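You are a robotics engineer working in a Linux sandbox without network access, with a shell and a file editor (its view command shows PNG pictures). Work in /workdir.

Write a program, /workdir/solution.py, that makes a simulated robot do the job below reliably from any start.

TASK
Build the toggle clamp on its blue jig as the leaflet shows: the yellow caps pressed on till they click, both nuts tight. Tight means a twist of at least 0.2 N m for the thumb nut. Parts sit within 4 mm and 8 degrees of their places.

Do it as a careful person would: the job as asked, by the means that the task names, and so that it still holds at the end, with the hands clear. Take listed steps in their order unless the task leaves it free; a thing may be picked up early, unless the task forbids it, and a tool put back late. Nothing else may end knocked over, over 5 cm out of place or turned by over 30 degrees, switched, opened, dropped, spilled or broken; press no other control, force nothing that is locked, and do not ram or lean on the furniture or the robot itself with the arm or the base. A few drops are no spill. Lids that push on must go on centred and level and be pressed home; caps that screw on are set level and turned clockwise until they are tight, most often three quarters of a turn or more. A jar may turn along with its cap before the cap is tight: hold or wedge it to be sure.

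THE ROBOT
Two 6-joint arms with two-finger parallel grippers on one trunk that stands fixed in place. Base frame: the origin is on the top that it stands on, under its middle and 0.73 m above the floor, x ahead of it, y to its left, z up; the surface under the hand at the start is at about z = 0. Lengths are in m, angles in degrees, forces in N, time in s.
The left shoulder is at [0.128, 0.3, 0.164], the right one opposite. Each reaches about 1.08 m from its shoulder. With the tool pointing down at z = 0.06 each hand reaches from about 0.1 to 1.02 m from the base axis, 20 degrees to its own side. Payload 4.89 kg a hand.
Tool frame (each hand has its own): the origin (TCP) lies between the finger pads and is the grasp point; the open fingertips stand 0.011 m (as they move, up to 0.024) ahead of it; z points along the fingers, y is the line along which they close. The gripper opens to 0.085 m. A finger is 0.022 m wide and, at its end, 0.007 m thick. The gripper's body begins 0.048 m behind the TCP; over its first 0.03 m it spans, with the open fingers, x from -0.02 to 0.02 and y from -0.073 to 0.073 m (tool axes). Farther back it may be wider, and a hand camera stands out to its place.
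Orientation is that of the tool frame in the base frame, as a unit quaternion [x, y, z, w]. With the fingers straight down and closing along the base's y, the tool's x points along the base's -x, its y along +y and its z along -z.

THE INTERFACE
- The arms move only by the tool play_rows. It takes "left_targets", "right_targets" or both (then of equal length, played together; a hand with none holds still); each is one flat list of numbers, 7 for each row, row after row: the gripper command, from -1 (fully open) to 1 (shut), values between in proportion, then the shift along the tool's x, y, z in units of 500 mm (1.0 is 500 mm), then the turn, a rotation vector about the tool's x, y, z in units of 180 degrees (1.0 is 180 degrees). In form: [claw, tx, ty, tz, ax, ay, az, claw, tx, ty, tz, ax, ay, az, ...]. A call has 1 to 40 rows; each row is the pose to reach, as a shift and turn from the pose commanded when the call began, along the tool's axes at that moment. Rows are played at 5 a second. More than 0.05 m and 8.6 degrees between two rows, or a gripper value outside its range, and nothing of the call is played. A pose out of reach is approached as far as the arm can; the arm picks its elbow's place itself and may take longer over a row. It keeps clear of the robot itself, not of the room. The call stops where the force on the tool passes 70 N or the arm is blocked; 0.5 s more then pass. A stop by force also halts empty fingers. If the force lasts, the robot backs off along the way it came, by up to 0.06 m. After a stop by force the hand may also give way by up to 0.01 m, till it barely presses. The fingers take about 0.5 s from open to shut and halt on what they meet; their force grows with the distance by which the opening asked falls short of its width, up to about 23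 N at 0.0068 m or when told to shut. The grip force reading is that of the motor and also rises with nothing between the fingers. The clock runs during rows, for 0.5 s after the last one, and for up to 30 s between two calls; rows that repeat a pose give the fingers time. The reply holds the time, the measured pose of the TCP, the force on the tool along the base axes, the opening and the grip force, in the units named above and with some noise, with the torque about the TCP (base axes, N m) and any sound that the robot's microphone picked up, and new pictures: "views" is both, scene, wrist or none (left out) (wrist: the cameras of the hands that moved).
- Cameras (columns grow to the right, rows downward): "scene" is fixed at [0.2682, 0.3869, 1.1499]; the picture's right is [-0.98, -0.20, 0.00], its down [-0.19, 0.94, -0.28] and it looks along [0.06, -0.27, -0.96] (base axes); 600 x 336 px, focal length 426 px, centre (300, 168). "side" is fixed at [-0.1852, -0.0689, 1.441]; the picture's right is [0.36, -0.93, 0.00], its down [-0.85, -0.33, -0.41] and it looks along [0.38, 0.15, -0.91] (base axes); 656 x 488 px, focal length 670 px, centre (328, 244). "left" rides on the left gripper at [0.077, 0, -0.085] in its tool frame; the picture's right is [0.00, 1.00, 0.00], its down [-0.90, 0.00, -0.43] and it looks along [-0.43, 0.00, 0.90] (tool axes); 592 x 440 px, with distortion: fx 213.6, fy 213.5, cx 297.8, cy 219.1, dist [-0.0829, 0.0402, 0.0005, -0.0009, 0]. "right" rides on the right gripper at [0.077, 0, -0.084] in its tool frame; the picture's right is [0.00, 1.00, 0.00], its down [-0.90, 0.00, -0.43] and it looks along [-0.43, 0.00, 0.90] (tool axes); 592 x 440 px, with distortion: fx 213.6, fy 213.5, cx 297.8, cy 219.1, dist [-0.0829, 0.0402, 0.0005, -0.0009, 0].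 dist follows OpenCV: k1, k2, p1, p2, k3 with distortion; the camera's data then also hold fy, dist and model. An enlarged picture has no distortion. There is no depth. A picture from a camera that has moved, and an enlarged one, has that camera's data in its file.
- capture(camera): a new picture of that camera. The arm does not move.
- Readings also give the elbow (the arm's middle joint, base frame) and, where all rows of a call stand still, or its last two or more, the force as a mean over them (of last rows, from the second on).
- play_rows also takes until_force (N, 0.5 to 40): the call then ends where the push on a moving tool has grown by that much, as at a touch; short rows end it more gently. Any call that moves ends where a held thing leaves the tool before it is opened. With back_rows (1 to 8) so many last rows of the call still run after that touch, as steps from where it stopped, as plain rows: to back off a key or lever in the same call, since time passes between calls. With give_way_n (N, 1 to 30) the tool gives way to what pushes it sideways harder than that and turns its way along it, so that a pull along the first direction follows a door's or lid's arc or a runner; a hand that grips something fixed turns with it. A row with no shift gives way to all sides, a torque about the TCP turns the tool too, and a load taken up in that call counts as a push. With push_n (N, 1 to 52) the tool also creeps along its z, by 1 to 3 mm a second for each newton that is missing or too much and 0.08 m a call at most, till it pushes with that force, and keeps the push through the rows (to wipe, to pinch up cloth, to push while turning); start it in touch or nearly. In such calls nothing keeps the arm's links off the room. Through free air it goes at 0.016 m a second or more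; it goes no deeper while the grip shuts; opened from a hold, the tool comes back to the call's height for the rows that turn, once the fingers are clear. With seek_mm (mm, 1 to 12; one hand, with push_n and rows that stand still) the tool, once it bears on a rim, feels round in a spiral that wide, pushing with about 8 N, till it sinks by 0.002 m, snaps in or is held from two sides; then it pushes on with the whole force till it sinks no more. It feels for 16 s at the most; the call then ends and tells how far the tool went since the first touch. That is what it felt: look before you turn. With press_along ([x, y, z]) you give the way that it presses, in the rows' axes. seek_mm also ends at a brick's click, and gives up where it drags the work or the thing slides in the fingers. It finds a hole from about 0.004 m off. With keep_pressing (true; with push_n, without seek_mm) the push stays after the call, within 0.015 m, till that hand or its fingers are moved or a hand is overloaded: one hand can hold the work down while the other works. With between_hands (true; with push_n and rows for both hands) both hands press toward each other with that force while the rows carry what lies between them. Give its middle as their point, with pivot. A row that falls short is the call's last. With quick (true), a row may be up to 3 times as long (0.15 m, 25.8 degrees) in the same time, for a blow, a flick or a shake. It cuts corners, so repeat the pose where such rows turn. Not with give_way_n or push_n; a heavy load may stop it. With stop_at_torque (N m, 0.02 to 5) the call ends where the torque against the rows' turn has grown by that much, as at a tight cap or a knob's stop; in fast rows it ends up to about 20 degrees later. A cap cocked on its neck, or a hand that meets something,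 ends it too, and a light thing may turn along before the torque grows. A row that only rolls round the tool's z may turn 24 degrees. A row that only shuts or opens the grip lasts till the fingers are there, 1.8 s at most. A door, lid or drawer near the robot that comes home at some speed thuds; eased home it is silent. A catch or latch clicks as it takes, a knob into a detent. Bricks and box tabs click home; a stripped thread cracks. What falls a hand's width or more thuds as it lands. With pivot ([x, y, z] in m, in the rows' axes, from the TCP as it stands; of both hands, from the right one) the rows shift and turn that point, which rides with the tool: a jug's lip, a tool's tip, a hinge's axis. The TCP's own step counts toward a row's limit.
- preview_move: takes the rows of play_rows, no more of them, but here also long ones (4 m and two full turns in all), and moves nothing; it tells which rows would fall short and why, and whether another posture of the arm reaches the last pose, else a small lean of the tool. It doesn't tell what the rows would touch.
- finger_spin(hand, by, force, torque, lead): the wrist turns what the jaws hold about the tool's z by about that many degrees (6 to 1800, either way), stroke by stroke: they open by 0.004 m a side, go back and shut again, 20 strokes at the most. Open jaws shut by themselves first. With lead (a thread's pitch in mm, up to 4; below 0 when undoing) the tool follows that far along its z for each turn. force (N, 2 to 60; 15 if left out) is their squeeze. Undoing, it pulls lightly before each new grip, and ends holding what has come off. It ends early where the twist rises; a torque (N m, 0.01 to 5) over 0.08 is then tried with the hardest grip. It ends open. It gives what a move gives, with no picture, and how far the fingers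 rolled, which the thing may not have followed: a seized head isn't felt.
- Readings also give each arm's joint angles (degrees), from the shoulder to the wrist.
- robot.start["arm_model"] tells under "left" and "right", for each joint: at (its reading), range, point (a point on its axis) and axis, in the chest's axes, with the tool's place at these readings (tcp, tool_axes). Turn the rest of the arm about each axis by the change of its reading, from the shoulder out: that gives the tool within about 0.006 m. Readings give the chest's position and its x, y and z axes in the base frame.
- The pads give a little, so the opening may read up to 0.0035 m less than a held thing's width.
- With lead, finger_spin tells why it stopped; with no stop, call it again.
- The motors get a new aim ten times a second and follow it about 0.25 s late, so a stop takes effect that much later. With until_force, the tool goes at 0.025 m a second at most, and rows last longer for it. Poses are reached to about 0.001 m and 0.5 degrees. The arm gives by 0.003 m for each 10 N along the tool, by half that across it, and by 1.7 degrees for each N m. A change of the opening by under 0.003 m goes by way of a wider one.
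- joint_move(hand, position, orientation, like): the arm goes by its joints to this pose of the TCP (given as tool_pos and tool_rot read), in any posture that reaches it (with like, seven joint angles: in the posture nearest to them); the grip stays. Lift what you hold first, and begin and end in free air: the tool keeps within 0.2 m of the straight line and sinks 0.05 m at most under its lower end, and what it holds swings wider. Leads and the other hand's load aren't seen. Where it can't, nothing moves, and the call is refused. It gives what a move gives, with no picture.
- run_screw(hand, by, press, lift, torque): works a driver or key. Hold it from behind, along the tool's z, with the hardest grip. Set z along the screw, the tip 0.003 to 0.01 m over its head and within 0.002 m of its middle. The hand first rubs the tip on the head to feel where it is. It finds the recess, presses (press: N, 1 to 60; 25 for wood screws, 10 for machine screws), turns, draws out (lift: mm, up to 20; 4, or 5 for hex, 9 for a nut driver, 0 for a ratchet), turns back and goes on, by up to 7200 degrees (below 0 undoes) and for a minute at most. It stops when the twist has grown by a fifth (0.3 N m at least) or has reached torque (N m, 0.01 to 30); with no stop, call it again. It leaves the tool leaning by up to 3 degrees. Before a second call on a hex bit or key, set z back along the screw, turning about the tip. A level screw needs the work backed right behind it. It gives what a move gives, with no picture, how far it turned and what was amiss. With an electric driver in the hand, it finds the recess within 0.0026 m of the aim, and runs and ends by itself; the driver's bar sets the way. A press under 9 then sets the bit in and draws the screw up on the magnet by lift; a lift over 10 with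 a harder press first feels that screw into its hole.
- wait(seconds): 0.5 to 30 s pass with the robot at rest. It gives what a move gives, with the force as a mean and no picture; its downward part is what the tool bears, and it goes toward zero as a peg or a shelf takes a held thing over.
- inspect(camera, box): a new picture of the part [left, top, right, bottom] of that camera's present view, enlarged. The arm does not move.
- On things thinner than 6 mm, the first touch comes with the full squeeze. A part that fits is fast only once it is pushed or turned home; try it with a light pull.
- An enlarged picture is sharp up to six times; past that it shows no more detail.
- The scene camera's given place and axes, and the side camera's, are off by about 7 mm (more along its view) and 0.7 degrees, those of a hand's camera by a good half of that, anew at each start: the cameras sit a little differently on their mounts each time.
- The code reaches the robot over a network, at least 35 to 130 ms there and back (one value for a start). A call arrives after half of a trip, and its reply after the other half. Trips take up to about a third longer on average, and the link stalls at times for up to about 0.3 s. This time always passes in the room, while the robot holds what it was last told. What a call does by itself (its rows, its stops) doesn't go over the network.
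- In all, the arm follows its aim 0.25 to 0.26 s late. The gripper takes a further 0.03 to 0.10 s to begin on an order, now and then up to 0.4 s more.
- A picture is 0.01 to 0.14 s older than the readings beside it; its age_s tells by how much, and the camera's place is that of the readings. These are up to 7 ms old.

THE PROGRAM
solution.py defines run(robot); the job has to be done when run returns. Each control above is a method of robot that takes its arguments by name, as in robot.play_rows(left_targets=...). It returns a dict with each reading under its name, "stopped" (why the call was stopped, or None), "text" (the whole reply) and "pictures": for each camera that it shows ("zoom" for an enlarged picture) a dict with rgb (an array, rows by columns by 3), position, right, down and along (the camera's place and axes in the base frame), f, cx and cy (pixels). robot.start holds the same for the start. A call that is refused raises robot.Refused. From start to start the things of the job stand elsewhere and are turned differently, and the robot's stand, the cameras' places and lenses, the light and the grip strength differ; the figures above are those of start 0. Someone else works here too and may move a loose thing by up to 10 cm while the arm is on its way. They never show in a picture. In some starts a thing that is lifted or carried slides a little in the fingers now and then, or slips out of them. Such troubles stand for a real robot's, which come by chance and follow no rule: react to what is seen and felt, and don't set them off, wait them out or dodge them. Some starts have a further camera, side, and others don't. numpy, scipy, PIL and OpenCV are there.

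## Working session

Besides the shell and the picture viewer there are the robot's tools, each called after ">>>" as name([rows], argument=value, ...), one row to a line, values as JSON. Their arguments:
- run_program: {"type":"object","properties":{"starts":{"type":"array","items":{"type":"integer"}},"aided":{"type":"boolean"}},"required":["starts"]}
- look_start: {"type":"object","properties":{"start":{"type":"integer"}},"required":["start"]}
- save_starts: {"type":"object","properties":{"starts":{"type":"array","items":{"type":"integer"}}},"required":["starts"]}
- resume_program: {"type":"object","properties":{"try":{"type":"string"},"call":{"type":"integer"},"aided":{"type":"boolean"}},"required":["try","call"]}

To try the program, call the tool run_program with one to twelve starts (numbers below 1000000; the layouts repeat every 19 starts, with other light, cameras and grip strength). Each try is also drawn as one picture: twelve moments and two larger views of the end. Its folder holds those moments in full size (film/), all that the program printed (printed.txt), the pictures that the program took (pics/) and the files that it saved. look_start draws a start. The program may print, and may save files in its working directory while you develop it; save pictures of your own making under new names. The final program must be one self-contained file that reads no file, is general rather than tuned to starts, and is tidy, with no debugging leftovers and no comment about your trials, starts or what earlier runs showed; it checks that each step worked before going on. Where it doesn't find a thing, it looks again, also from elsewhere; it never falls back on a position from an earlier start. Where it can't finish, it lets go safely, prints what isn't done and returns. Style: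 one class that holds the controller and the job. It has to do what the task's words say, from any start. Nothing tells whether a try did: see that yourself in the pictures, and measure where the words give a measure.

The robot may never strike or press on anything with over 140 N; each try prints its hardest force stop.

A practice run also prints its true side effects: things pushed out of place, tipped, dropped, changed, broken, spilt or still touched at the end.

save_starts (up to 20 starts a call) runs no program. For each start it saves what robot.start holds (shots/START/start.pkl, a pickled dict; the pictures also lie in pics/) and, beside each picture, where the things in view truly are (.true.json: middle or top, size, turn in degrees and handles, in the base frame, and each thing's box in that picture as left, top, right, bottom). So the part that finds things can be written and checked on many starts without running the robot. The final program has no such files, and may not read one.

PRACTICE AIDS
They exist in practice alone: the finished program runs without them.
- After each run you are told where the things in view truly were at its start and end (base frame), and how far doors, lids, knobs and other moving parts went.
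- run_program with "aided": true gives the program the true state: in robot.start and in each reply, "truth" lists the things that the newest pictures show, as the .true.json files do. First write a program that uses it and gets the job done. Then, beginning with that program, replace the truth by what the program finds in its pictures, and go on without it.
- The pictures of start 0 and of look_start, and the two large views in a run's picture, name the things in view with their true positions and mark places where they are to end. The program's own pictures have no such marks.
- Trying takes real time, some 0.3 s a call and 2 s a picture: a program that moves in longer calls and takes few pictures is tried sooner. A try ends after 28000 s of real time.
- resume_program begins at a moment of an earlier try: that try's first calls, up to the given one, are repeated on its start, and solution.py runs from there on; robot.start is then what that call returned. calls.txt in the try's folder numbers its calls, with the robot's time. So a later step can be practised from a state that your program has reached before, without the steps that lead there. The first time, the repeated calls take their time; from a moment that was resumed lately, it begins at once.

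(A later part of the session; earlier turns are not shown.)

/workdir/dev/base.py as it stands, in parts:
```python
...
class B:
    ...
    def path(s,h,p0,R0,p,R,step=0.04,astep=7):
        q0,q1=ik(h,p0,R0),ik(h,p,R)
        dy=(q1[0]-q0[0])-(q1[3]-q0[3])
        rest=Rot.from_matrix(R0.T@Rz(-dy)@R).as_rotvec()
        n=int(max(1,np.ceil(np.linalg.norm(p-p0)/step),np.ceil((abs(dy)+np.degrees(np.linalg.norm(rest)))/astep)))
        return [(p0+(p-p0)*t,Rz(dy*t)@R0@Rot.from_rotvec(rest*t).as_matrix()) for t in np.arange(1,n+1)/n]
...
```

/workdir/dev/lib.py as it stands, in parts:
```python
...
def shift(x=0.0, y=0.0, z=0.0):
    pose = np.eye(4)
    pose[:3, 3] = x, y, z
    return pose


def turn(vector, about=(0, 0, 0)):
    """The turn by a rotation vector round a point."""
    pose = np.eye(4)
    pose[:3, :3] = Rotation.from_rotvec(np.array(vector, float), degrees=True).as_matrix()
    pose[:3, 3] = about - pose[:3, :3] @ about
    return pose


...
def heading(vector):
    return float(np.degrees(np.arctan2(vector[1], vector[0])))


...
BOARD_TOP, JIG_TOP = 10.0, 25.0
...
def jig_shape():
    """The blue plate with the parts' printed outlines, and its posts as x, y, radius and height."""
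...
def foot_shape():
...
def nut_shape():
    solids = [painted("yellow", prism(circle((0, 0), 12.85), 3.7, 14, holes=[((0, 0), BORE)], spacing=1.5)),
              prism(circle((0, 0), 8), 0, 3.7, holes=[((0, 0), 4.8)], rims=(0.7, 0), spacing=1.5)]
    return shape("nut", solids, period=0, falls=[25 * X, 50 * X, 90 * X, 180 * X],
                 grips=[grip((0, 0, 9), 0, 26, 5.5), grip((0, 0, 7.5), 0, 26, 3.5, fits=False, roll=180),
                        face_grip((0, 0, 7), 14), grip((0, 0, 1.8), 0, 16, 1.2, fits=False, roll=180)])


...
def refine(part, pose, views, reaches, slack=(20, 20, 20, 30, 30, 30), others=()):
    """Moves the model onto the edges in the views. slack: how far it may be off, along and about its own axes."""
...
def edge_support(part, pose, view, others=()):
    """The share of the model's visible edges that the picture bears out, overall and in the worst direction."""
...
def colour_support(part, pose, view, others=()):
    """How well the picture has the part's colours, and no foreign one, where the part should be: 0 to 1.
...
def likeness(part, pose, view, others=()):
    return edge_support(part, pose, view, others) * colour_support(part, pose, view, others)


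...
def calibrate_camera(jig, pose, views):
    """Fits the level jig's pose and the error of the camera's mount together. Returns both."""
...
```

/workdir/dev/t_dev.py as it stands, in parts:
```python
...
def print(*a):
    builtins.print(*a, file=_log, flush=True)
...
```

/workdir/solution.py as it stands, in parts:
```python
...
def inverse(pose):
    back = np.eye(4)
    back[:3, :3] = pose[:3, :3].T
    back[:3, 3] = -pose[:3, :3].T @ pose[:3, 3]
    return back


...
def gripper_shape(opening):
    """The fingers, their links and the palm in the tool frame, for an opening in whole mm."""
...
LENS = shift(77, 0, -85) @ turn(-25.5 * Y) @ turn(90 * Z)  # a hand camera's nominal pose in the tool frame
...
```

View /workdir/runs/035_start103/film.png

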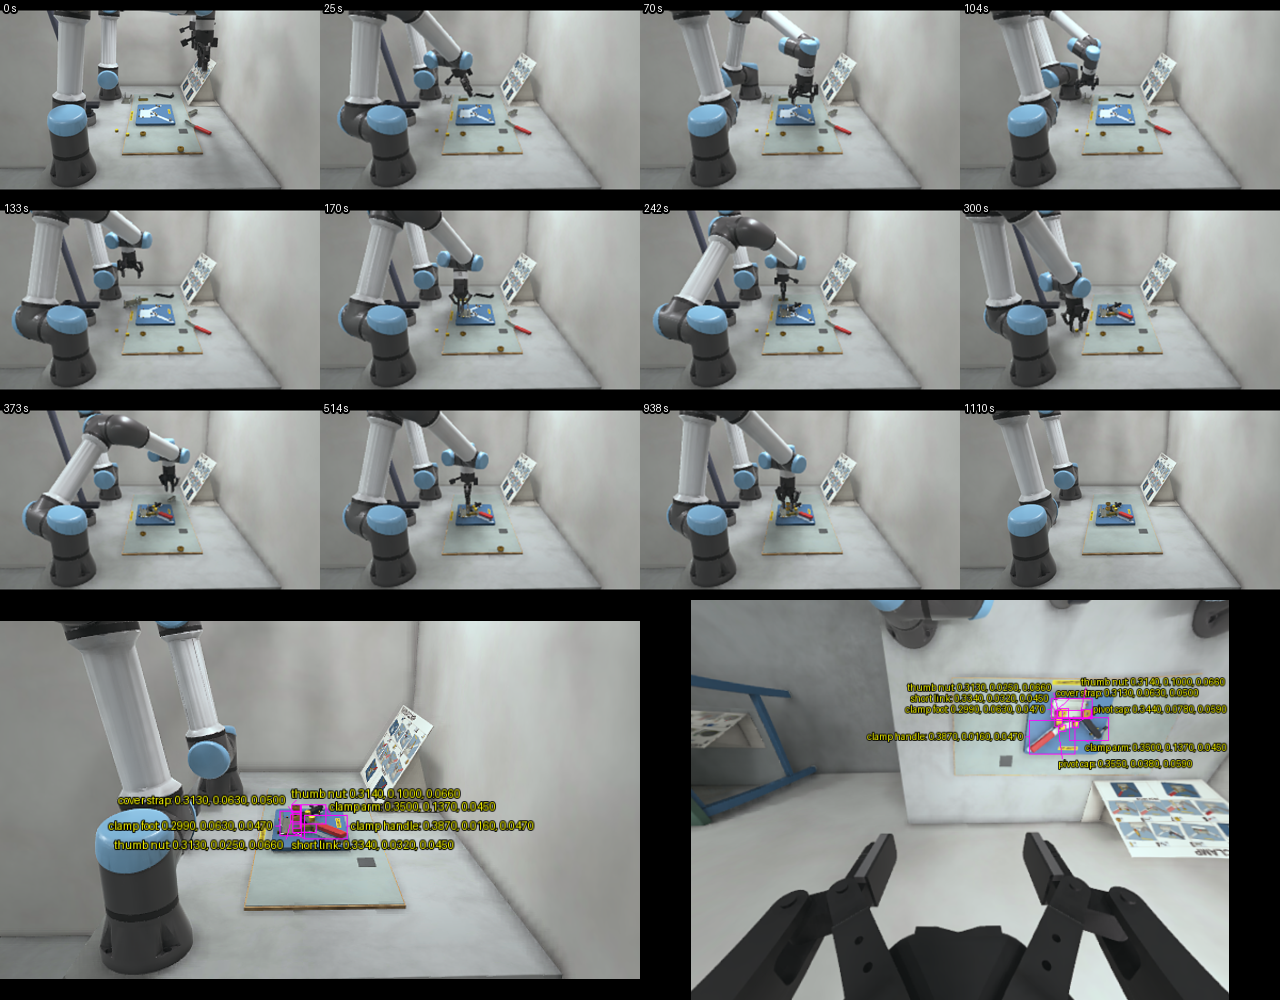

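>>> run_program(starts=[111,114,120,127,130,135])

```text
start 111: the program ran to its end; ended at 1240 s after 489 calls; force stops 0; side effects: none; picture: runs/036_start111/film.png
truly, at the start (base frame, m): clamp foot middle [0.215, 0.349, 0.032], turned 13.0 degrees; clamp arm middle [0.424, 0.347, 0.025], turned -96.0 degrees; short link middle [0.334, 0.361, 0.023], turned -6.0 degrees; clamp handle middle [0.481, -0.382, 0.017], turned 139.0 degrees; cover strap middle [0.293, -0.395, 0.014], turned -139.0 degrees; pivot cap middle [0.082, -0.175, 0.006], turned 66.0 degrees; pivot cap middle [0.579, -0.057, 0.006], turned 44.0 degrees; thumb nut middle [0.203, -0.336, 0.009], turned 38.0 degrees; thumb nut middle [0.184, -0.262, 0.007], turned -54.0 degrees; toggle clamp leaflet middle [0.645, 0.31, 0.133], turned -90.0 degrees; clamp jig middle [0.35, -0.03, 0.025], turned -90.0 degrees; toggle clamp kit board middle [0.373, -0.03, 0.006], turned -90.0 degrees
truly, at the end (base frame, m): clamp foot middle [0.299, -0.038, 0.047], turned -91.0 degrees; clamp arm middle [0.35, 0.037, 0.045], turned -90.0 degrees; short link middle [0.334, -0.069, 0.045], turned -90.0 degrees; clamp handle middle [0.387, -0.085, 0.047], turned -91.0 degrees; cover strap middle [0.313, -0.038, 0.05], turned 89.0 degrees; pivot cap middle [0.344, -0.023, 0.059], turned 83.0 degrees; pivot cap middle [0.355, -0.063, 0.059], turned 46.0 degrees; thumb nut middle [0.313, -0.076, 0.066], turned 31.0 degrees; thumb nut middle [0.314, -0.001, 0.066], turned -38.0 degrees
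The clamp is built: both caps clicked, both nuts are tight.

start 114: the program ran to its end; ended at 712 s after 308 calls; force stops 0; side effects: none; picture: runs/036_start114/film.png
truly, at the start (base frame, m): clamp foot middle [0.297, 0.333, 0.032], turned -127.0 degrees; clamp arm middle [0.548, 0.133, 0.023], turned 4.0 degrees; short link middle [0.186, 0.391, 0.015], turned -58.0 degrees; clamp handle middle [0.425, -0.276, 0.017], turned 178.0 degrees; cover strap middle [0.553, 0.015, 0.014], turned -134.0 degrees; pivot cap middle [0.22, 0.167, 0.016], turned -20.0 degrees; pivot cap middle [0.169, 0.097, 0.006], turned 34.0 degrees; thumb nut middle [0.235, -0.194, 0.017], turned -79.0 degrees; thumb nut middle [0.42, -0.169, 0.017], turned 70.0 degrees; toggle clamp leaflet middle [0.649, 0.43, 0.133], turned -91.0 degrees; clamp jig middle [0.35, 0.07, 0.025], turned -90.0 degrees; toggle clamp kit board middle [0.373, 0.07, 0.006], turned -90.0 degrees
truly, at the end (base frame, m): clamp foot middle [0.299, 0.062, 0.047], turned -91.0 degrees; clamp arm middle [0.35, 0.137, 0.045], turned -90.0 degrees; short link middle [0.334, 0.031, 0.045], turned -90.0 degrees; clamp handle middle [0.387, 0.016, 0.047], turned -90.0 degrees; cover strap middle [0.313, 0.062, 0.05], turned -91.0 degrees; pivot cap middle [0.343, 0.077, 0.059], turned -59.0 degrees; pivot cap middle [0.355, 0.038, 0.059], turned 3.0 degrees; thumb nut middle [0.313, 0.024, 0.066], turned -70.0 degrees; thumb nut middle [0.314, 0.099, 0.066], turned 71.0 degrees
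The clamp is built: both caps clicked, both nuts are tight.

start 120: the program ran to its end; ended at 1098 s after 346 calls; force stops 0; side effects: none; picture: runs/036_start120/film.png
truly, at the start (base frame, m): clamp foot middle [0.179, 0.306, 0.028], turned 114.0 degrees; clamp arm middle [0.387, 0.391, 0.025], turned 97.0 degrees; short link middle [0.168, 0.047, 0.015], turned -86.0 degrees; clamp handle middle [0.481, -0.211, 0.017], turned -42.0 degrees; pivot cap middle [0.333, -0.294, 0.016], turned -6.0 degrees; pivot cap middle [0.083, -0.152, 0.006], turned -111.0 degrees; thumb nut middle [0.308, -0.229, 0.017], turned 104.0 degrees; thumb nut middle [0.283, -0.29, 0.017], turned -138.0 degrees; toggle clamp leaflet middle [0.645, 0.41, 0.133], turned -90.0 degrees; toggle clamp kit board middle [0.373, 0.07, 0.006], turned -90.0 degrees; clamp jig middle [0.35, 0.07, 0.025], turned -90.0 degrees
truly, at the end (base frame, m): clamp foot middle [0.299, 0.062, 0.047], turned -91.0 degrees; clamp arm middle [0.35, 0.137, 0.045], turned -89.0 degrees; short link middle [0.334, 0.031, 0.045], turned -90.0 degrees; clamp handle middle [0.387, 0.015, 0.047], turned -91.0 degrees; cover strap middle [0.313, 0.062, 0.05], turned -91.0 degrees; pivot cap middle [0.355, 0.037, 0.059], turned 33.0 degrees; pivot cap middle [0.344, 0.077, 0.059], turned -119.0 degrees; thumb nut middle [0.314, 0.099, 0.066], turned 144.0 degrees; thumb nut middle [0.313, 0.024, 0.066], turned -100.0 degrees
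The clamp is built: both caps clicked, both nuts are tight.

start 127: the program ran to its end; ended at 743 s after 307 calls; force stops 0; side effects: none; picture: runs/036_start127/film.png
truly, at the start (base frame, m): clamp foot middle [0.236, 0.469, 0.029], turned 2.0 degrees; clamp arm middle [0.43, 0.341, 0.025], turned -171.0 degrees; short link middle [0.182, 0.323, 0.015], turned 113.0 degrees; clamp handle middle [0.57, -0.181, 0.007], turned -143.0 degrees; cover strap middle [0.515, 0.08, 0.014], turned 29.0 degrees; pivot cap middle [0.273, -0.251, 0.016], turned 86.0 degrees; pivot cap middle [0.334, -0.285, 0.016], turned -104.0 degrees; thumb nut middle [0.199, -0.067, 0.007], turned 29.0 degrees; thumb nut middle [0.48, -0.045, 0.017], turned -150.0 degrees; toggle clamp leaflet middle [0.645, 0.41, 0.133], turned -90.0 degrees; toggle clamp kit board middle [0.373, 0.07, 0.006], turned -90.0 degrees; clamp jig middle [0.35, 0.07, 0.025], turned -90.0 degrees
truly, at the end (base frame, m): clamp foot middle [0.299, 0.062, 0.047], turned -91.0 degrees; clamp arm middle [0.35, 0.137, 0.045], turned -90.0 degrees; short link middle [0.334, 0.031, 0.045], turned -90.0 degrees; clamp handle middle [0.387, 0.016, 0.047], turned -90.0 degrees; cover strap middle [0.313, 0.062, 0.05], turned 89.0 degrees; pivot cap middle [0.355, 0.038, 0.059], turned 121.0 degrees; pivot cap middle [0.344, 0.078, 0.059], turned -62.0 degrees; thumb nut middle [0.313, 0.024, 0.066], turned -1.0 degrees; thumb nut middle [0.314, 0.099, 0.066], turned -149.0 degrees
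The clamp is built: both caps clicked, both nuts are tight.

start 130: the program ran to its end; ended at 832 s after 381 calls; force stops 0; side effects: none; picture: runs/036_start130/film.png
truly, at the start (base frame, m): clamp foot middle [0.215, 0.349, 0.032], turned 13.0 degrees; clamp arm middle [0.424, 0.347, 0.025], turned -96.0 degrees; short link middle [0.334, 0.361, 0.023], turned -6.0 degrees; clamp handle middle [0.481, -0.382, 0.017], turned 139.0 degrees; cover strap middle [0.293, -0.395, 0.014], turned -139.0 degrees; pivot cap middle [0.082, -0.175, 0.006], turned 66.0 degrees; pivot cap middle [0.579, -0.057, 0.006], turned 44.0 degrees; thumb nut middle [0.203, -0.336, 0.009], turned 38.0 degrees; thumb nut middle [0.184, -0.262, 0.007], turned -54.0 degrees; toggle clamp leaflet middle [0.645, 0.31, 0.133], turned -90.0 degrees; clamp jig middle [0.35, -0.03, 0.025], turned -90.0 degrees; toggle clamp kit board middle [0.373, -0.03, 0.006], turned -90.0 degrees
truly, at the end (base frame, m): clamp foot middle [0.299, -0.038, 0.047], turned -91.0 degrees; clamp arm middle [0.35, 0.037, 0.045], turned -90.0 degrees; short link middle [0.334, -0.069, 0.045], turned -90.0 degrees; clamp handle middle [0.387, -0.085, 0.047], turned -91.0 degrees; cover strap middle [0.313, -0.038, 0.05], turned 89.0 degrees; pivot cap middle [0.344, -0.022, 0.059], turned 72.0 degrees; pivot cap middle [0.355, -0.062, 0.059], turned 45.0 degrees; thumb nut middle [0.313, -0.076, 0.066], turned 24.0 degrees; thumb nut middle [0.314, -0.001, 0.066], turned -58.0 degrees
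The clamp is built: both caps clicked, both nuts are tight.

start 135: the program ran to its end; ended at 805 s after 323 calls; force stops 0; side effects: none; picture: runs/036_start135/film.png
truly, at the start (base frame, m): clamp foot middle [0.213, 0.332, 0.032], turned 79.0 degrees; clamp arm middle [0.434, 0.263, 0.025], turned -116.0 degrees; short link middle [0.2, 0.013, 0.015], turned -10.0 degrees; clamp handle middle [0.517, -0.317, 0.017], turned -150.0 degrees; cover strap middle [0.259, -0.367, 0.018], turned -166.0 degrees; pivot cap middle [0.385, -0.395, 0.016], turned 61.0 degrees; pivot cap middle [0.14, -0.043, 0.006], turned 70.0 degrees; thumb nut middle [0.34, -0.291, 0.017], turned -80.0 degrees; thumb nut middle [0.48, -0.084, 0.017], turned 171.0 degrees; toggle clamp leaflet middle [0.645, 0.31, 0.133], turned -90.0 degrees; toggle clamp kit board middle [0.373, -0.03, 0.006], turned -90.0 degrees; clamp jig middle [0.351, -0.03, 0.025], turned -90.0 degrees
truly, at the end (base frame, m): clamp foot middle [0.298, -0.037, 0.047], turned -90.0 degrees; clamp arm middle [0.35, 0.037, 0.045], turned -90.0 degrees; short link middle [0.334, -0.068, 0.045], turned -90.0 degrees; clamp handle middle [0.387, -0.084, 0.047], turned -90.0 degrees; cover strap middle [0.313, -0.038, 0.05], turned 89.0 degrees; pivot cap middle [0.355, -0.062, 0.059], turned 107.0 degrees; pivot cap middle [0.343, -0.022, 0.059], turned 45.0 degrees; thumb nut middle [0.313, 0.0, 0.066], turned -106.0 degrees; thumb nut middle [0.313, -0.075, 0.066], turned 157.0 degrees
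The clamp is built: both caps clicked, both nuts are tight.
```

```bash
cd /workdir && for d in runs/035_start* runs/036_start*; do echo "$d pics=$(ls $d/pics/*.png 2>/dev/null | wc -l) spins=$(grep -c finger_spin $d/calls.txt) inspects=$(grep -c inspect $d/calls.txt)"; cut -d' ' -f4- $d/calls.txt | sort | uniq -c | sort -rn | awk 'NR>4' ; done; ls runs/036_start111/pics | head -8; cat dev/odd | head -30
```

```text
runs/035_start100 pics=66 spins=8 inspects=62
runs/035_start102 pics=65 spins=9 inspects=61
runs/035_start103 pics=70 spins=10 inspects=66
runs/035_start106 pics=71 spins=8 inspects=67
runs/035_start107 pics=70 spins=6 inspects=66
runs/035_start94 pics=64 spins=10 inspects=60
runs/036_start111 pics=74 spins=11 inspects=70
runs/036_start114 pics=66 spins=7 inspects=62
runs/036_start120 pics=71 spins=15 inspects=67
runs/036_start127 pics=68 spins=8 inspects=64
runs/036_start130 pics=71 spins=8 inspects=67
runs/036_start135 pics=64 spins=7 inspects=60
000_left.json
000_left.png
000_right.json
000_right.png
000_scene.json
000_scene.png
000_side.json
000_side.png
#!/bin/sh
# odd RUN START... : only the unusual lines of the logs
r=$1; shift
for s in "$@"; do echo "=== $s  snaps $(grep -c 'heard: snap' /workdir/runs/${r}_start$s/log.txt) wrings $(grep -c 'wring True' /workdir/runs/${r}_start$s/log.txt)"
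sed 's/  */ /g; s/\[ /[/g; s/\.0\b//g' /workdir/runs/${r}_start$s/log.txt | grep -v "^stock foot\|^\[.*==\|grasp.*fits True.*True$\|spin [0-9]* False\|spin 900 True [0-9][0-9]\? \|^ None\|^ stopped in\|heard: snap\|SEEK\|torque grew\|wring True\|screwed.*True\|insert.*True\|verified v[0-9]*+0.*True\|load v.* True 0.[6-9]\|fit v.*\(pick\|examine\).* 0\.[6-9][0-9] \[[^]]*\] \[\|^The clamp is built" | sed 's/STOP play_rows stopped in //; s/; the commanded.*//' | cut -c1-140; done
```

```bash
cd /workdir && for d in runs/035_start* runs/036_start*; do echo "$d"; awk '{c=substr($4,1,2); if(c=="pl")s="."; else if(c=="pr")s="v"; else if(c=="in")s="I"; else if(c=="fi")s="S"; else s="?"; printf "%s", s} END{print ""}' $d/calls.txt; done
```

```text
runs/035_start100
v.v.Iv.Iv.v.Iv.v.Iv.Iv.Iv.Iv.Iv..v.v.Iv.Iv.v.Iv..Iv..Iv.Iv.Iv.v.Iv.v.Iv...v.I.......Iv.v.v..v.Iv.v.Iv...v..v.I......Iv.Iv.v.Iv...v.v.I......Iv.v.Iv.v.Iv.Iv...v.I.....Iv.Iv.Iv...v.I......Iv.v.Iv.v.Iv...v.v.I.....Iv.Iv.v.Iv...v.v.I.......Iv.v.Iv.Iv...v.v.Iv.Iv.....v..Iv.Iv...v.I..SI.SI.SI.SI........v.Iv.Iv...v.I..SI.SI.SI.SI........v.v.
runs/035_start102
v.v.Iv.Iv.Iv.Iv.Iv.Iv.Iv.Iv..v.Iv.Iv.Iv..Iv..Iv.Iv.Iv..v..Iv.Iv...v..I.....Iv.Iv.Iv...v.I......Iv.Iv.Iv.Iv.Iv.Iv...v.I......Iv.Iv.Iv...v.I.....Iv.Iv.Iv...v.I......Iv.Iv.Iv...v.I......Iv.Iv.Iv...v.I......Iv.Iv.Iv...v.I..SI.SI.SI...................SI...................SI......................v.Iv.Iv...v.I..SI.SI.SI...................SI................v.v.
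runs/035_start103
v.v.Iv.Iv.Iv.Iv.Iv.Iv.Iv.Iv..v.Iv.Iv.v.Iv..v.Iv..Iv.Iv.Iv..Iv..Iv...v.Iv.v.v.Iv.v.v..v.Iv.Iv...v...I.......Iv.Iv..v..Iv...v.I......Iv.v..Iv..Iv...v..I......Iv.Iv.Iv...v.I.....Iv.Iv.Iv...v.I......Iv.Iv.Iv...v.I......Iv.Iv.Iv...v.Iv.....v.Iv.Iv...v.I......Iv.v.Iv.v.Iv...v.v.I....SI.SI.SI...................SI...................SI......................v.Iv.Iv...v.I..SI.SI.SI...................SI...................SI......................v.
runs/035_start106
v.v.Iv.Iv.Iv.Iv.Iv.Iv.Iv.Iv.v.Iv.Iv.Iv..Iv..Iv.Iv.Iv..vvvv..Iv...Iv...v.Iv.....v.Iv.Iv...v.I.....Iv.Iv.Iv.Iv...v..I......Iv.Iv.Iv...v.v.Iv.....v.Iv..Iv...v.I......Iv.Iv.Iv...v.I.....Iv.Iv.Iv...v.v.I......Iv.Iv.Iv...v.I......Iv.Iv.v..v.Iv...v..I.......Iv..v.Iv.Iv...v.v.I....SI.SI.SI.SI........v.Iv.Iv...v.Iv.....v.Iv.Iv...v.I..SI.SI.SI.SI........v..
runs/035_start107
v.v..v.Iv.Iv.v.Iv.v.Iv.v.Iv.Iv.Iv.Iv.v.v.Iv.v.Iv.v.Iv..Iv..Iv.v.Iv.v.Iv..v..v.Iv.Iv...v.v.I.....Iv.v.Iv.v.Iv...v.I......Iv.Iv..Iv...v..I......Iv.Iv.Iv...v..I.....Iv.Iv.Iv...v.I......Iv.v.v..v.Iv..Iv...v.Iv.v.....v.Iv.Iv.Iv..Iv...v.Iv.....v..Iv.Iv...v.I......Iv.Iv.Iv...v..I......Iv.Iv.Iv...v.I..SI.SI.SI............v..Iv...Iv...v.Iv.....v..Iv.Iv...v.I..SI.SI.SI............v..v.
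runs/035_start94
v.v.v.v.Iv.v.Iv.Iv.Iv.Iv.Iv.Iv.Iv.v.v.Iv.Iv.Iv..Iv..Iv.Iv.Iv..v..Iv.Iv...v..v.I.......Iv.v.Iv.Iv.Iv...v.I......Iv.Iv.Iv...v.I......Iv...Iv.Iv...v.v.I.......Iv.v.Iv.Iv...v.v.I......Iv.Iv.Iv...v.I......Iv.v..Iv.Iv...v..I.......Iv..Iv.Iv...v.I....SI.SI.SI...................SI...................SI.............v..v.v.v.Iv.Iv...v.v.I....SI.SI.SI.SI...................SI.....................v.v.
runs/036_start111
v.v.Iv.Iv.Iv.Iv.Iv.Iv.Iv.Iv.v.Iv.Iv.Iv..Iv..Iv.Iv.Iv..v..Iv...Iv...v..I.....Iv.Iv.Iv.Iv...v.I......Iv..v.Iv.Iv...v..I......Iv..v.Iv.Iv...v..I.....Iv.v.Ivvvvvvvvvvvvvvvvvvvvvvvvvvvvvvvvvv.Iv.v.Iv.Iv.Iv...v.I......Iv.Iv.Iv...v.I......Iv..v..Iv.Iv...v..I.......Iv..v.v.Iv.Iv...v.Iv.....v.Iv.Iv...v.I..SI.SI.SI.SI...................SI...................SI......................v.v..Iv...Iv...v.Iv.....v.Iv.Iv...v.I..SI.SI.SI...................SI...................SI......................v..v.
runs/036_start114
v.v.Iv.Iv.Iv.Iv.Iv.Iv.Iv.Iv..v.Iv.Iv.Iv..Iv..Iv.Iv.Iv.v..Iv.Iv...v.v.Iv.Iv.Iv...v.I.....Iv.Iv.Iv...v.I......Iv.Iv.Iv...v.Iv.....v.Iv.Iv...v.I......Iv.Iv.Iv...v.I.....Iv.Iv.Iv...v.I......Iv...v.Iv.Iv...v.I......Iv.Iv.Iv...v.I......Iv.Iv.Iv...v.I..SI.SI.SI.SI........v.Iv.Iv...v.I..SI.SI.SI................v.v.
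runs/036_start120
v.v.v.Iv.Iv.Iv.Iv.Iv.Iv.Iv.Iv..v.Iv.Iv.v.Iv..v.Iv..Iv.Iv.Iv..Ivv..Iv...v..I.....Iv.v.Iv..v.Iv.Iv...v..I......Iv.Iv..Iv...v.I......Iv.Iv.Iv...v.v.I.......Iv.v..v.Iv.Iv...v.I.......Iv.Iv.Iv.Iv...v.v.I......Iv.v.Iv.v.Iv...v..I......Iv.Iv.Iv...v.I..SI.SI.SI.SISSSv.Iv.....v.Iv.Iv...v.v.I....SI.SI.SI.SI........v.v.Iv.v.Iv...v.I..SI.SI.SI.SI........v.
runs/036_start127
v.v.Iv.Iv.Iv.Iv.Iv.Iv.Iv.Iv..v.Iv.Iv.Iv..Iv..Iv.Iv.Iv..Iv.Iv...v..I.....Iv.Iv.Iv...v.I......Iv.Iv.Iv...v.Iv.....v.Iv.Iv...v..I......Iv.Iv.Iv.Iv......v.Iv.Iv.Iv...v.I.....Iv.Iv.Iv...v.I......Iv..Iv.Iv...v.I......Iv..v.v.Iv.Iv...v.I......Iv.Iv.Iv...v.I..SI.SI.SI.SI........v.Iv.Iv...v.I..SI.SI.SI.SI........v.
runs/036_start130
v.v.Iv.Iv.Iv.Iv.Iv.Iv.Iv.Iv.v.Iv.Iv.Iv..Iv..Iv.Iv.Iv..v.v..Iv...Iv...v.I.....Iv.Iv.Iv.Iv...v.I......Iv..v.v.Iv.Iv...v..I......Iv..v.v.Iv.Iv...v..I.....Iv.Ivvvvvvvvvvvvvvvvvvvvvvvvvvvvvvvvvv.Iv.v.Iv.v.Iv.v.Iv...v.I.....Iv.Iv.Iv...v.I......Iv.v..Iv.v.Iv...v..I......Iv..v.Iv.Iv...v.Iv.....v..Iv.Iv...v.I..SI.SI.SI.SI........v.Iv.v..Iv...v.Iv.....v.Iv.Iv...v.I..SI.SI.SI.SI........v..
runs/036_start135
v.v.v.Iv.Iv.v.Iv.Iv.Iv.Iv.Iv.Iv.v.v.v.Iv.Iv.Iv..Iv..Iv.Iv.Iv..v..Iv.v.Iv...v..I.....Iv.Iv.Iv.Iv...v.I......Iv.Iv.Iv...v.Iv.....v.Iv.Iv...v.I......Iv.Iv.Iv...v.I.....Iv.v.Iv.v.Iv...v.I......Iv.Iv.Iv...v.I......Iv.v..Iv.Iv...v..I......Iv.Iv.Iv...v.I..SI.SI.SI..................SI........v.Iv.Iv...v.I..SI.SI.SI............v..
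```

```bash
cd /workdir && cat > tmp/sheet.py <<'EOF'
import sys, glob, os, cv2, numpy as np
def sheet(folder, first, last, out, w=256, cols=6):
    calls=[l.split() for l in open(folder+'/calls.txt')]
    ins=[(int(c[0]),float(c[1])) for c in calls if c[3]=='inspect']
    pics=sorted(p for p in glob.glob(folder+'/pics/*.png') if not os.path.basename(p).startswith('000_'))
    tiles=[]
    for (n,t),p in zip(ins,pics):
        if first<=n<=last:
            im=cv2.imread(p); im=cv2.resize(im,(w,int(w*440/592)),interpolation=cv2.INTER_AREA)
            cv2.putText(im,f"{n} {t:.0f}s",(3,14),0,0.5,(0,0,255),2); tiles.append(im)
    while len(tiles)%cols: tiles.append(tiles[0]*0)
    cv2.imwrite(out,np.vstack([np.hstack(tiles[i:i+cols]) for i in range(0,len(tiles),cols)]))
sheet(sys.argv[1],int(sys.argv[2]),int(sys.argv[3]),sys.argv[4],*map(int,sys.argv[5:]))
EOF
python tmp/sheet.py runs/036_start120 235 346 tmp/s120.png 300 5; sed -n 238,300p runs/036_start120/calls.txt | tr '\n' ';'; ls runs/036_start120/pics | tail -5
```

```text
238 368.1 s play_rows;239 372.0 s play_rows;240 373.6 s play_rows;241 373.7 s preview_move;242 378.0 s play_rows;243 378.1 s inspect;244 379.0 s play_rows;245 381.9 s play_rows;246 400.8 s finger_spin;247 401.0 s inspect;248 401.9 s play_rows;249 460.7 s finger_spin;250 460.8 s inspect;251 461.7 s play_rows;252 520.9 s finger_spin;253 521.0 s inspect;254 521.9 s play_rows;255 534.7 s finger_spin;256 534.8 s inspect;257 597.9 s finger_spin;258 669.4 s finger_spin;259 699.5 s finger_spin;260 699.6 s preview_move;261 700.9 s play_rows;262 701.0 s inspect;263 702.0 s preview_move;264 704.6 s play_rows;265 708.1 s play_rows;266 709.1 s play_rows;267 710.8 s play_rows;268 711.8 s play_rows;269 712.0 s preview_move;270 715.7 s play_rows;271 715.8 s inspect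;272 716.6 s preview_move;273 718.2 s play_rows;274 718.3 s inspect;275 719.6 s preview_move;276 720.9 s play_rows;277 724.8 s play_rows;278 726.4 s play_rows;279 726.5 s preview_move;280 729.4 s play_rows;281 729.5 s preview_move;282 730.9 s play_rows;283 731.1 s inspect;284 732.2 s play_rows;285 735.2 s play_rows;286 741.5 s play_rows;287 742.8 s play_rows;288 761.4 s finger_spin;289 761.5 s inspect;290 762.4 s play_rows;291 819.5 s finger_spin;292 819.6 s inspect;293 820.5 s play_rows;294 878.6 s finger_spin;295 878.7 s inspect;296 879.6 s play_rows;297 891.7 s finger_spin;298 891.9 s inspect;299 892.8 s play_rows;300 893.8 s play_rows;376_zoom.png
380_zoom.json
380_zoom.png
383_zoom.json
383_zoom.png
```

View /workdir/tmp/s120.png

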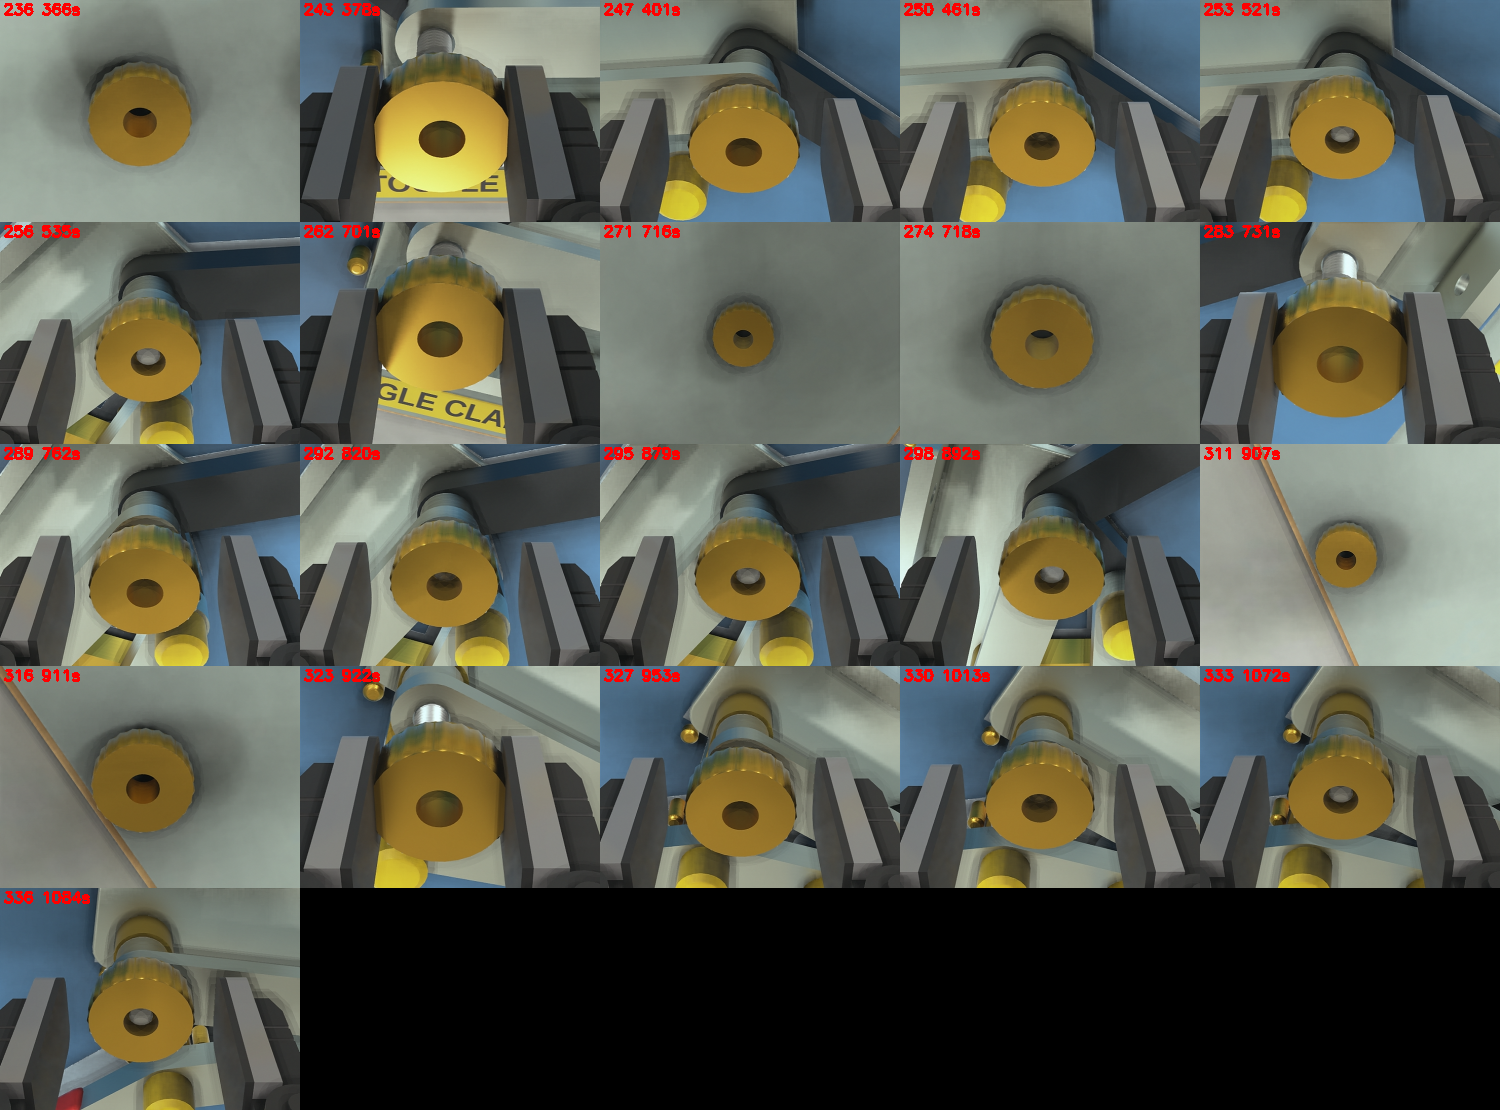

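```bash
cd /workdir && cat runs/036_start120/pics/383_zoom.json; cat > tmp/replay120.py <<'EOF'
import sys, glob, os, json, cv2, numpy as np, importlib.util
spec=importlib.util.spec_from_file_location('s',os.environ.get('SOL','solution.py')); S=importlib.util.module_from_spec(spec); spec.loader.exec_module(S)
globals().update({k:v for k,v in vars(S).items() if not k.startswith('__')})
np.set_printoptions(precision=2,suppress=True,linewidth=150)
def load(folder):
    calls=[l.split() for l in open(folder+'/calls.txt')]
    ins=[int(c[0]) for c in calls if c[3]=='inspect']
    pics=sorted(p for p in glob.glob(folder+'/pics/*.png') if not os.path.basename(p).startswith('000_'))
    return dict(zip(ins,pics)), calls
def view_of(p, mount=np.eye(4), width=85):
    pic=json.load(open(p[:-4]+'.json'))
    cam=np.eye(4); cam[:3,:3]=Rotation.from_matrix(np.c_[pic['right'],pic['down'],pic['along']]).as_matrix(); cam[:3,3]=1000*np.array(pic['position'])
    tool=cam@inverse(LENS)
    return Record(rgb=cv2.imread(p)[...,::-1].copy(), f=pic['f'], centre=np.array([pic['cx'],pic['cy']])-0.5, nominal=cam, camera=cam@mount, tool=tool, gripper=gripper_shape(width), known=[], cache={})
if __name__=='__main__':
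    pics,calls=load('runs/036_start120')
    for n,p in list(pics.items())[:18]:
        v=view_of(p); print(n, v.f, v.camera[:3,3])
EOF
python tmp/replay120.py
```

```text
{"position": [0.2363, 0.0153, 0.1743], "right": [-0.1213, 0.9926, -0.0022], "down": [0.8962, 0.1104, 0.4298], "along": [0.4269, 0.0502, -0.9029], "f": 947.5, "cx": 292.1, "cy": 57.0, "age_s": 0.023}7 218.8 [255.   -1.9 420.5]
10 358.1 [344.6 106.6 376.7]
13 355.9 [344.  -54.6 373.8]
16 354.8 [ 342.9 -214.   373.6]
19 448.0 [384.4 132.6 210.6]
22 446.4 [341.6 102.9 222.8]
25 449.6 [214.9  68.5 188.9]
28 446.4 [360.9  35.  223.1]
34 355.9 [346.4  31.7 373.2]
37 355.9 [348.  193.5 373.1]
42 355.9 [347.3 353.3 373. ]
48 449.6 [430.8  59.5 210.8]
52 444.8 [343.6 115.2 220.7]
55 449.8 [216.4  69.8 185.4]
58 449.6 [363.9  27.4 223.1]
62 492.3 [267.6 287.2 245.5]
67 474.4 [179.5 314.1 199.6]
75 355.7 [274.4  39.3 186.9]
```

```bash
cd /workdir && cat > tmp/r120b.py <<'EOF'
exec(open('tmp/replay120.py').read().split("if __name__")[0])
pics,calls=load('runs/036_start120')
jig=jig_shape(); nut=nut_shape()
pose=shift(314,100,JIG_TOP)@turn(-90*Z)
pose,mR=calibrate_camera(jig,pose,[view_of(pics[n]) for n in (19,22,25,28,10,13,16)])
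print(pose[:3,3],heading(pose[:3,0]))
pose,mL=calibrate_camera(jig,pose,[view_of(pics[n]) for n in (48,52,55,58,34,37,42)])
print(pose[:3,3],heading(pose[:3,0]))
seat=shift(313.7,99.3,JIG_TOP+33.2)
for name,m in (('R',mR),('L',mL)):
  for n,zs in ((247,(6.25,6.9,7.5)),(250,(3.1,4.7,6.2)),(253,(0,1.5,3)),(256,(0,0.3,0.6)),(289,(6.25,6.9,7.5)),(292,(3.1,4.7,6.2)),(295,(0,1.5,3)),(298,(0,0.3,.6))):
    v=view_of(pics[n],m,34)
    fits=[refine(nut, shift(z=z) @ seat, [v], (2, 1.5, 1, 0.7, 0.5), (0.4, 0.4, 5, 0.5, 0.5, 1)) for z in zs]
    print(name,n,[ (np.round(f[:3,3]-seat[:3,3],2).tolist(), round(edge_support(nut,f,v),2), round(float(colour_support(nut,f,v)),2)) for f in fits])
EOF
python tmp/r120b.py
```

```text
[313.01 100.2   25.  ] -90.02862582633314
[312.21 100.76  25.  ] -89.90114693064079
R 247 [([-0.17, 0.51, 5.86], 0.94, 1.0), ([-0.17, 0.51, 5.86], 0.94, 1.0), ([-0.18, 0.51, 5.86], 0.94, 1.0)]
R 250 [([0.16, 0.01, 3.13], 0.92, 1.0), ([0.16, 0.01, 3.13], 0.92, 1.0), ([0.15, 0.01, 3.14], 0.92, 1.0)]
R 253 [([0.42, 0.14, 0.34], 0.93, 1.0), ([0.41, 0.14, 0.34], 0.93, 1.0), ([0.41, 0.14, 0.35], 0.93, 1.0)]
R 256 [([0.29, 0.02, 0.09], 0.91, 1.0), ([0.29, 0.02, 0.09], 0.91, 1.0), ([0.29, 0.03, 0.09], 0.91, 1.0)]
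R 289 [([-0.57, 0.38, 5.53], 0.91, 1.0), ([-0.57, 0.38, 5.53], 0.91, 1.0), ([-0.57, 0.39, 5.53], 0.91, 1.0)]
R 292 [([-0.41, -0.13, 2.98], 0.92, 1.0), ([-0.42, -0.13, 2.99], 0.92, 1.0), ([-0.42, -0.12, 3.0], 0.92, 1.0)]
R 295 [([0.42, 0.05, 0.21], 0.91, 1.0), ([0.41, 0.06, 0.22], 0.91, 1.0), ([0.41, 0.07, 0.23], 0.91, 1.0)]
R 298 [([0.32, 0.01, 0.23], 0.91, 1.0), ([0.32, 0.01, 0.23], 0.91, 1.0), ([0.32, 0.01, 0.23], 0.91, 1.0)]
L 247 [([0.08, -0.03, 7.52], 0.31, 1.0), ([0.1, -0.05, 7.77], 0.32, 1.0), ([0.14, 0.06, 7.9], 0.31, 1.0)]
L 250 [([0.07, 0.24, 5.36], 0.31, 1.0), ([0.05, 0.22, 5.44], 0.31, 1.0), ([0.04, 0.22, 5.47], 0.31, 1.0)]
L 253 [([0.06, 0.44, 0.86], 0.32, 0.97), ([0.01, 0.46, 1.41], 0.31, 0.97), ([-0.04, 0.48, 2.98], 0.3, 1.0)]
L 256 [([-0.23, -0.16, 0.56], 0.34, 0.93), ([-0.24, -0.16, 0.59], 0.34, 0.93), ([-0.24, -0.16, 0.62], 0.34, 0.93)]
L 289 [([0.09, -0.12, 7.21], 0.31, 1.0), ([0.21, 0.05, 7.27], 0.32, 1.0), ([0.26, 0.08, 7.27], 0.33, 1.0)]
L 292 [([0.34, 0.16, 4.86], 0.31, 1.0), ([0.29, 0.12, 4.86], 0.32, 1.0), ([0.25, 0.05, 4.72], 0.32, 1.0)]
L 295 [([-0.08, -0.1, -0.64], 0.32, 0.87), ([-0.09, -0.09, 1.77], 0.29, 0.92), ([-0.07, -0.02, 2.72], 0.29, 0.98)]
L 298 [([0.31, 0.12, 0.8], 0.28, 1.0), ([0.45, 0.17, 0.57], 0.3, 0.97), ([0.43, 0.18, 0.67], 0.3, 0.98)]
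```

```bash
cd /workdir && cat >> tmp/r120b.py <<'EOF'
print('----')
print(list(pics)[15:24])
foot=foot_shape()
fseat=shift(*pose[:2,3],JIG_TOP)@turn(heading(pose[:3,0])*Z)
for m in (mL,mR):
    v=view_of(pics[list(pics)[18]],m,85)
    fp=refine(foot,fseat,[v],(1.5,1,0.7,0.5),(1,1,0.01,0.01,0.01,1),[(jig,pose)])
    print('foot',fp[:3,3],heading(fp[:3,0]),likeness(foot,fp,v))
v=view_of(pics[256],mR,34)
for dx in (-2,-1.5,-1,-.5,0,.5,1):
    row=[]
    for dy in (-1,-.5,0,.5,1,1.5,2):
        s=shift(dx,dy)@seat@turn(-90*Z)
        fits=[refine(nut, shift(z=z) @ s, [v], (2, 1.5, 1, 0.7, 0.5), (0.4, 0.4, 5, 0.5, 0.5, 1)) for z in (0,.15,.3)]
        f=max(fits,key=lambda f:likeness(nut,f,v))
        row.append(f"{likeness(nut,f,v):.2f}/{f[2,3]-s[2,3]:5.2f}")
    print(dx,row)
EOF
python tmp/r120b.py | sed -n '/----/,$p'
```

```text
----
[62, 67, 75, 81, 86, 92, 95, 103, 110]
foot [311.51 100.85  25.  ] -89.64412420401571 0.6331087789407724
foot [312.36 100.86  25.  ] -89.85269248503813 0.2213354649388703
-2 ['0.87/ 0.70', '0.85/ 0.96', '0.84/ 1.25', '0.82/ 1.57', '0.78/ 1.95', '0.73/ 2.42', '0.69/ 2.83']
-1.5 ['0.89/ 0.35', '0.88/ 0.63', '0.86/ 0.90', '0.84/ 1.22', '0.82/ 1.55', '0.78/ 1.96', '0.74/ 2.40']
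-1 ['0.90/ 0.11', '0.89/ 0.33', '0.88/ 0.57', '0.87/ 0.86', '0.85/ 1.18', '0.82/ 1.53', '0.78/ 1.97']
-0.5 ['0.90/-0.10', '0.90/ 0.10', '0.89/ 0.33', '0.88/ 0.55', '0.87/ 0.85', '0.85/ 1.15', '0.82/ 1.55']
0 ['0.90/-0.30', '0.90/-0.11', '0.90/ 0.09', '0.89/ 0.31', '0.88/ 0.55', '0.87/ 0.82', '0.85/ 1.15']
0.5 ['0.90/-0.52', '0.90/-0.32', '0.90/-0.12', '0.90/ 0.10', '0.89/ 0.31', '0.88/ 0.55', '0.87/ 0.82']
1 ['0.90/-0.73', '0.90/-0.53', '0.90/-0.33', '0.90/-0.13', '0.90/ 0.09', '0.89/ 0.32', '0.88/ 0.55']
```

```bash
cd /workdir && for s in 102 103 106 107; do python tmp/sheet.py runs/035_start$s 52 500 tmp/s$s.png 160 10; done; for s in 111 114 127 130 135; do python tmp/sheet.py runs/036_start$s 52 500 tmp/s$s.png 160 10; done;  for s in 94 100; do python tmp/sheet.py runs/035_start$s 60 500 tmp/s$s.png 160 10; done; python tmp/sheet.py runs/036_start120 58 236 tmp/s120a.png 160 10
```

```text
(no output)
```

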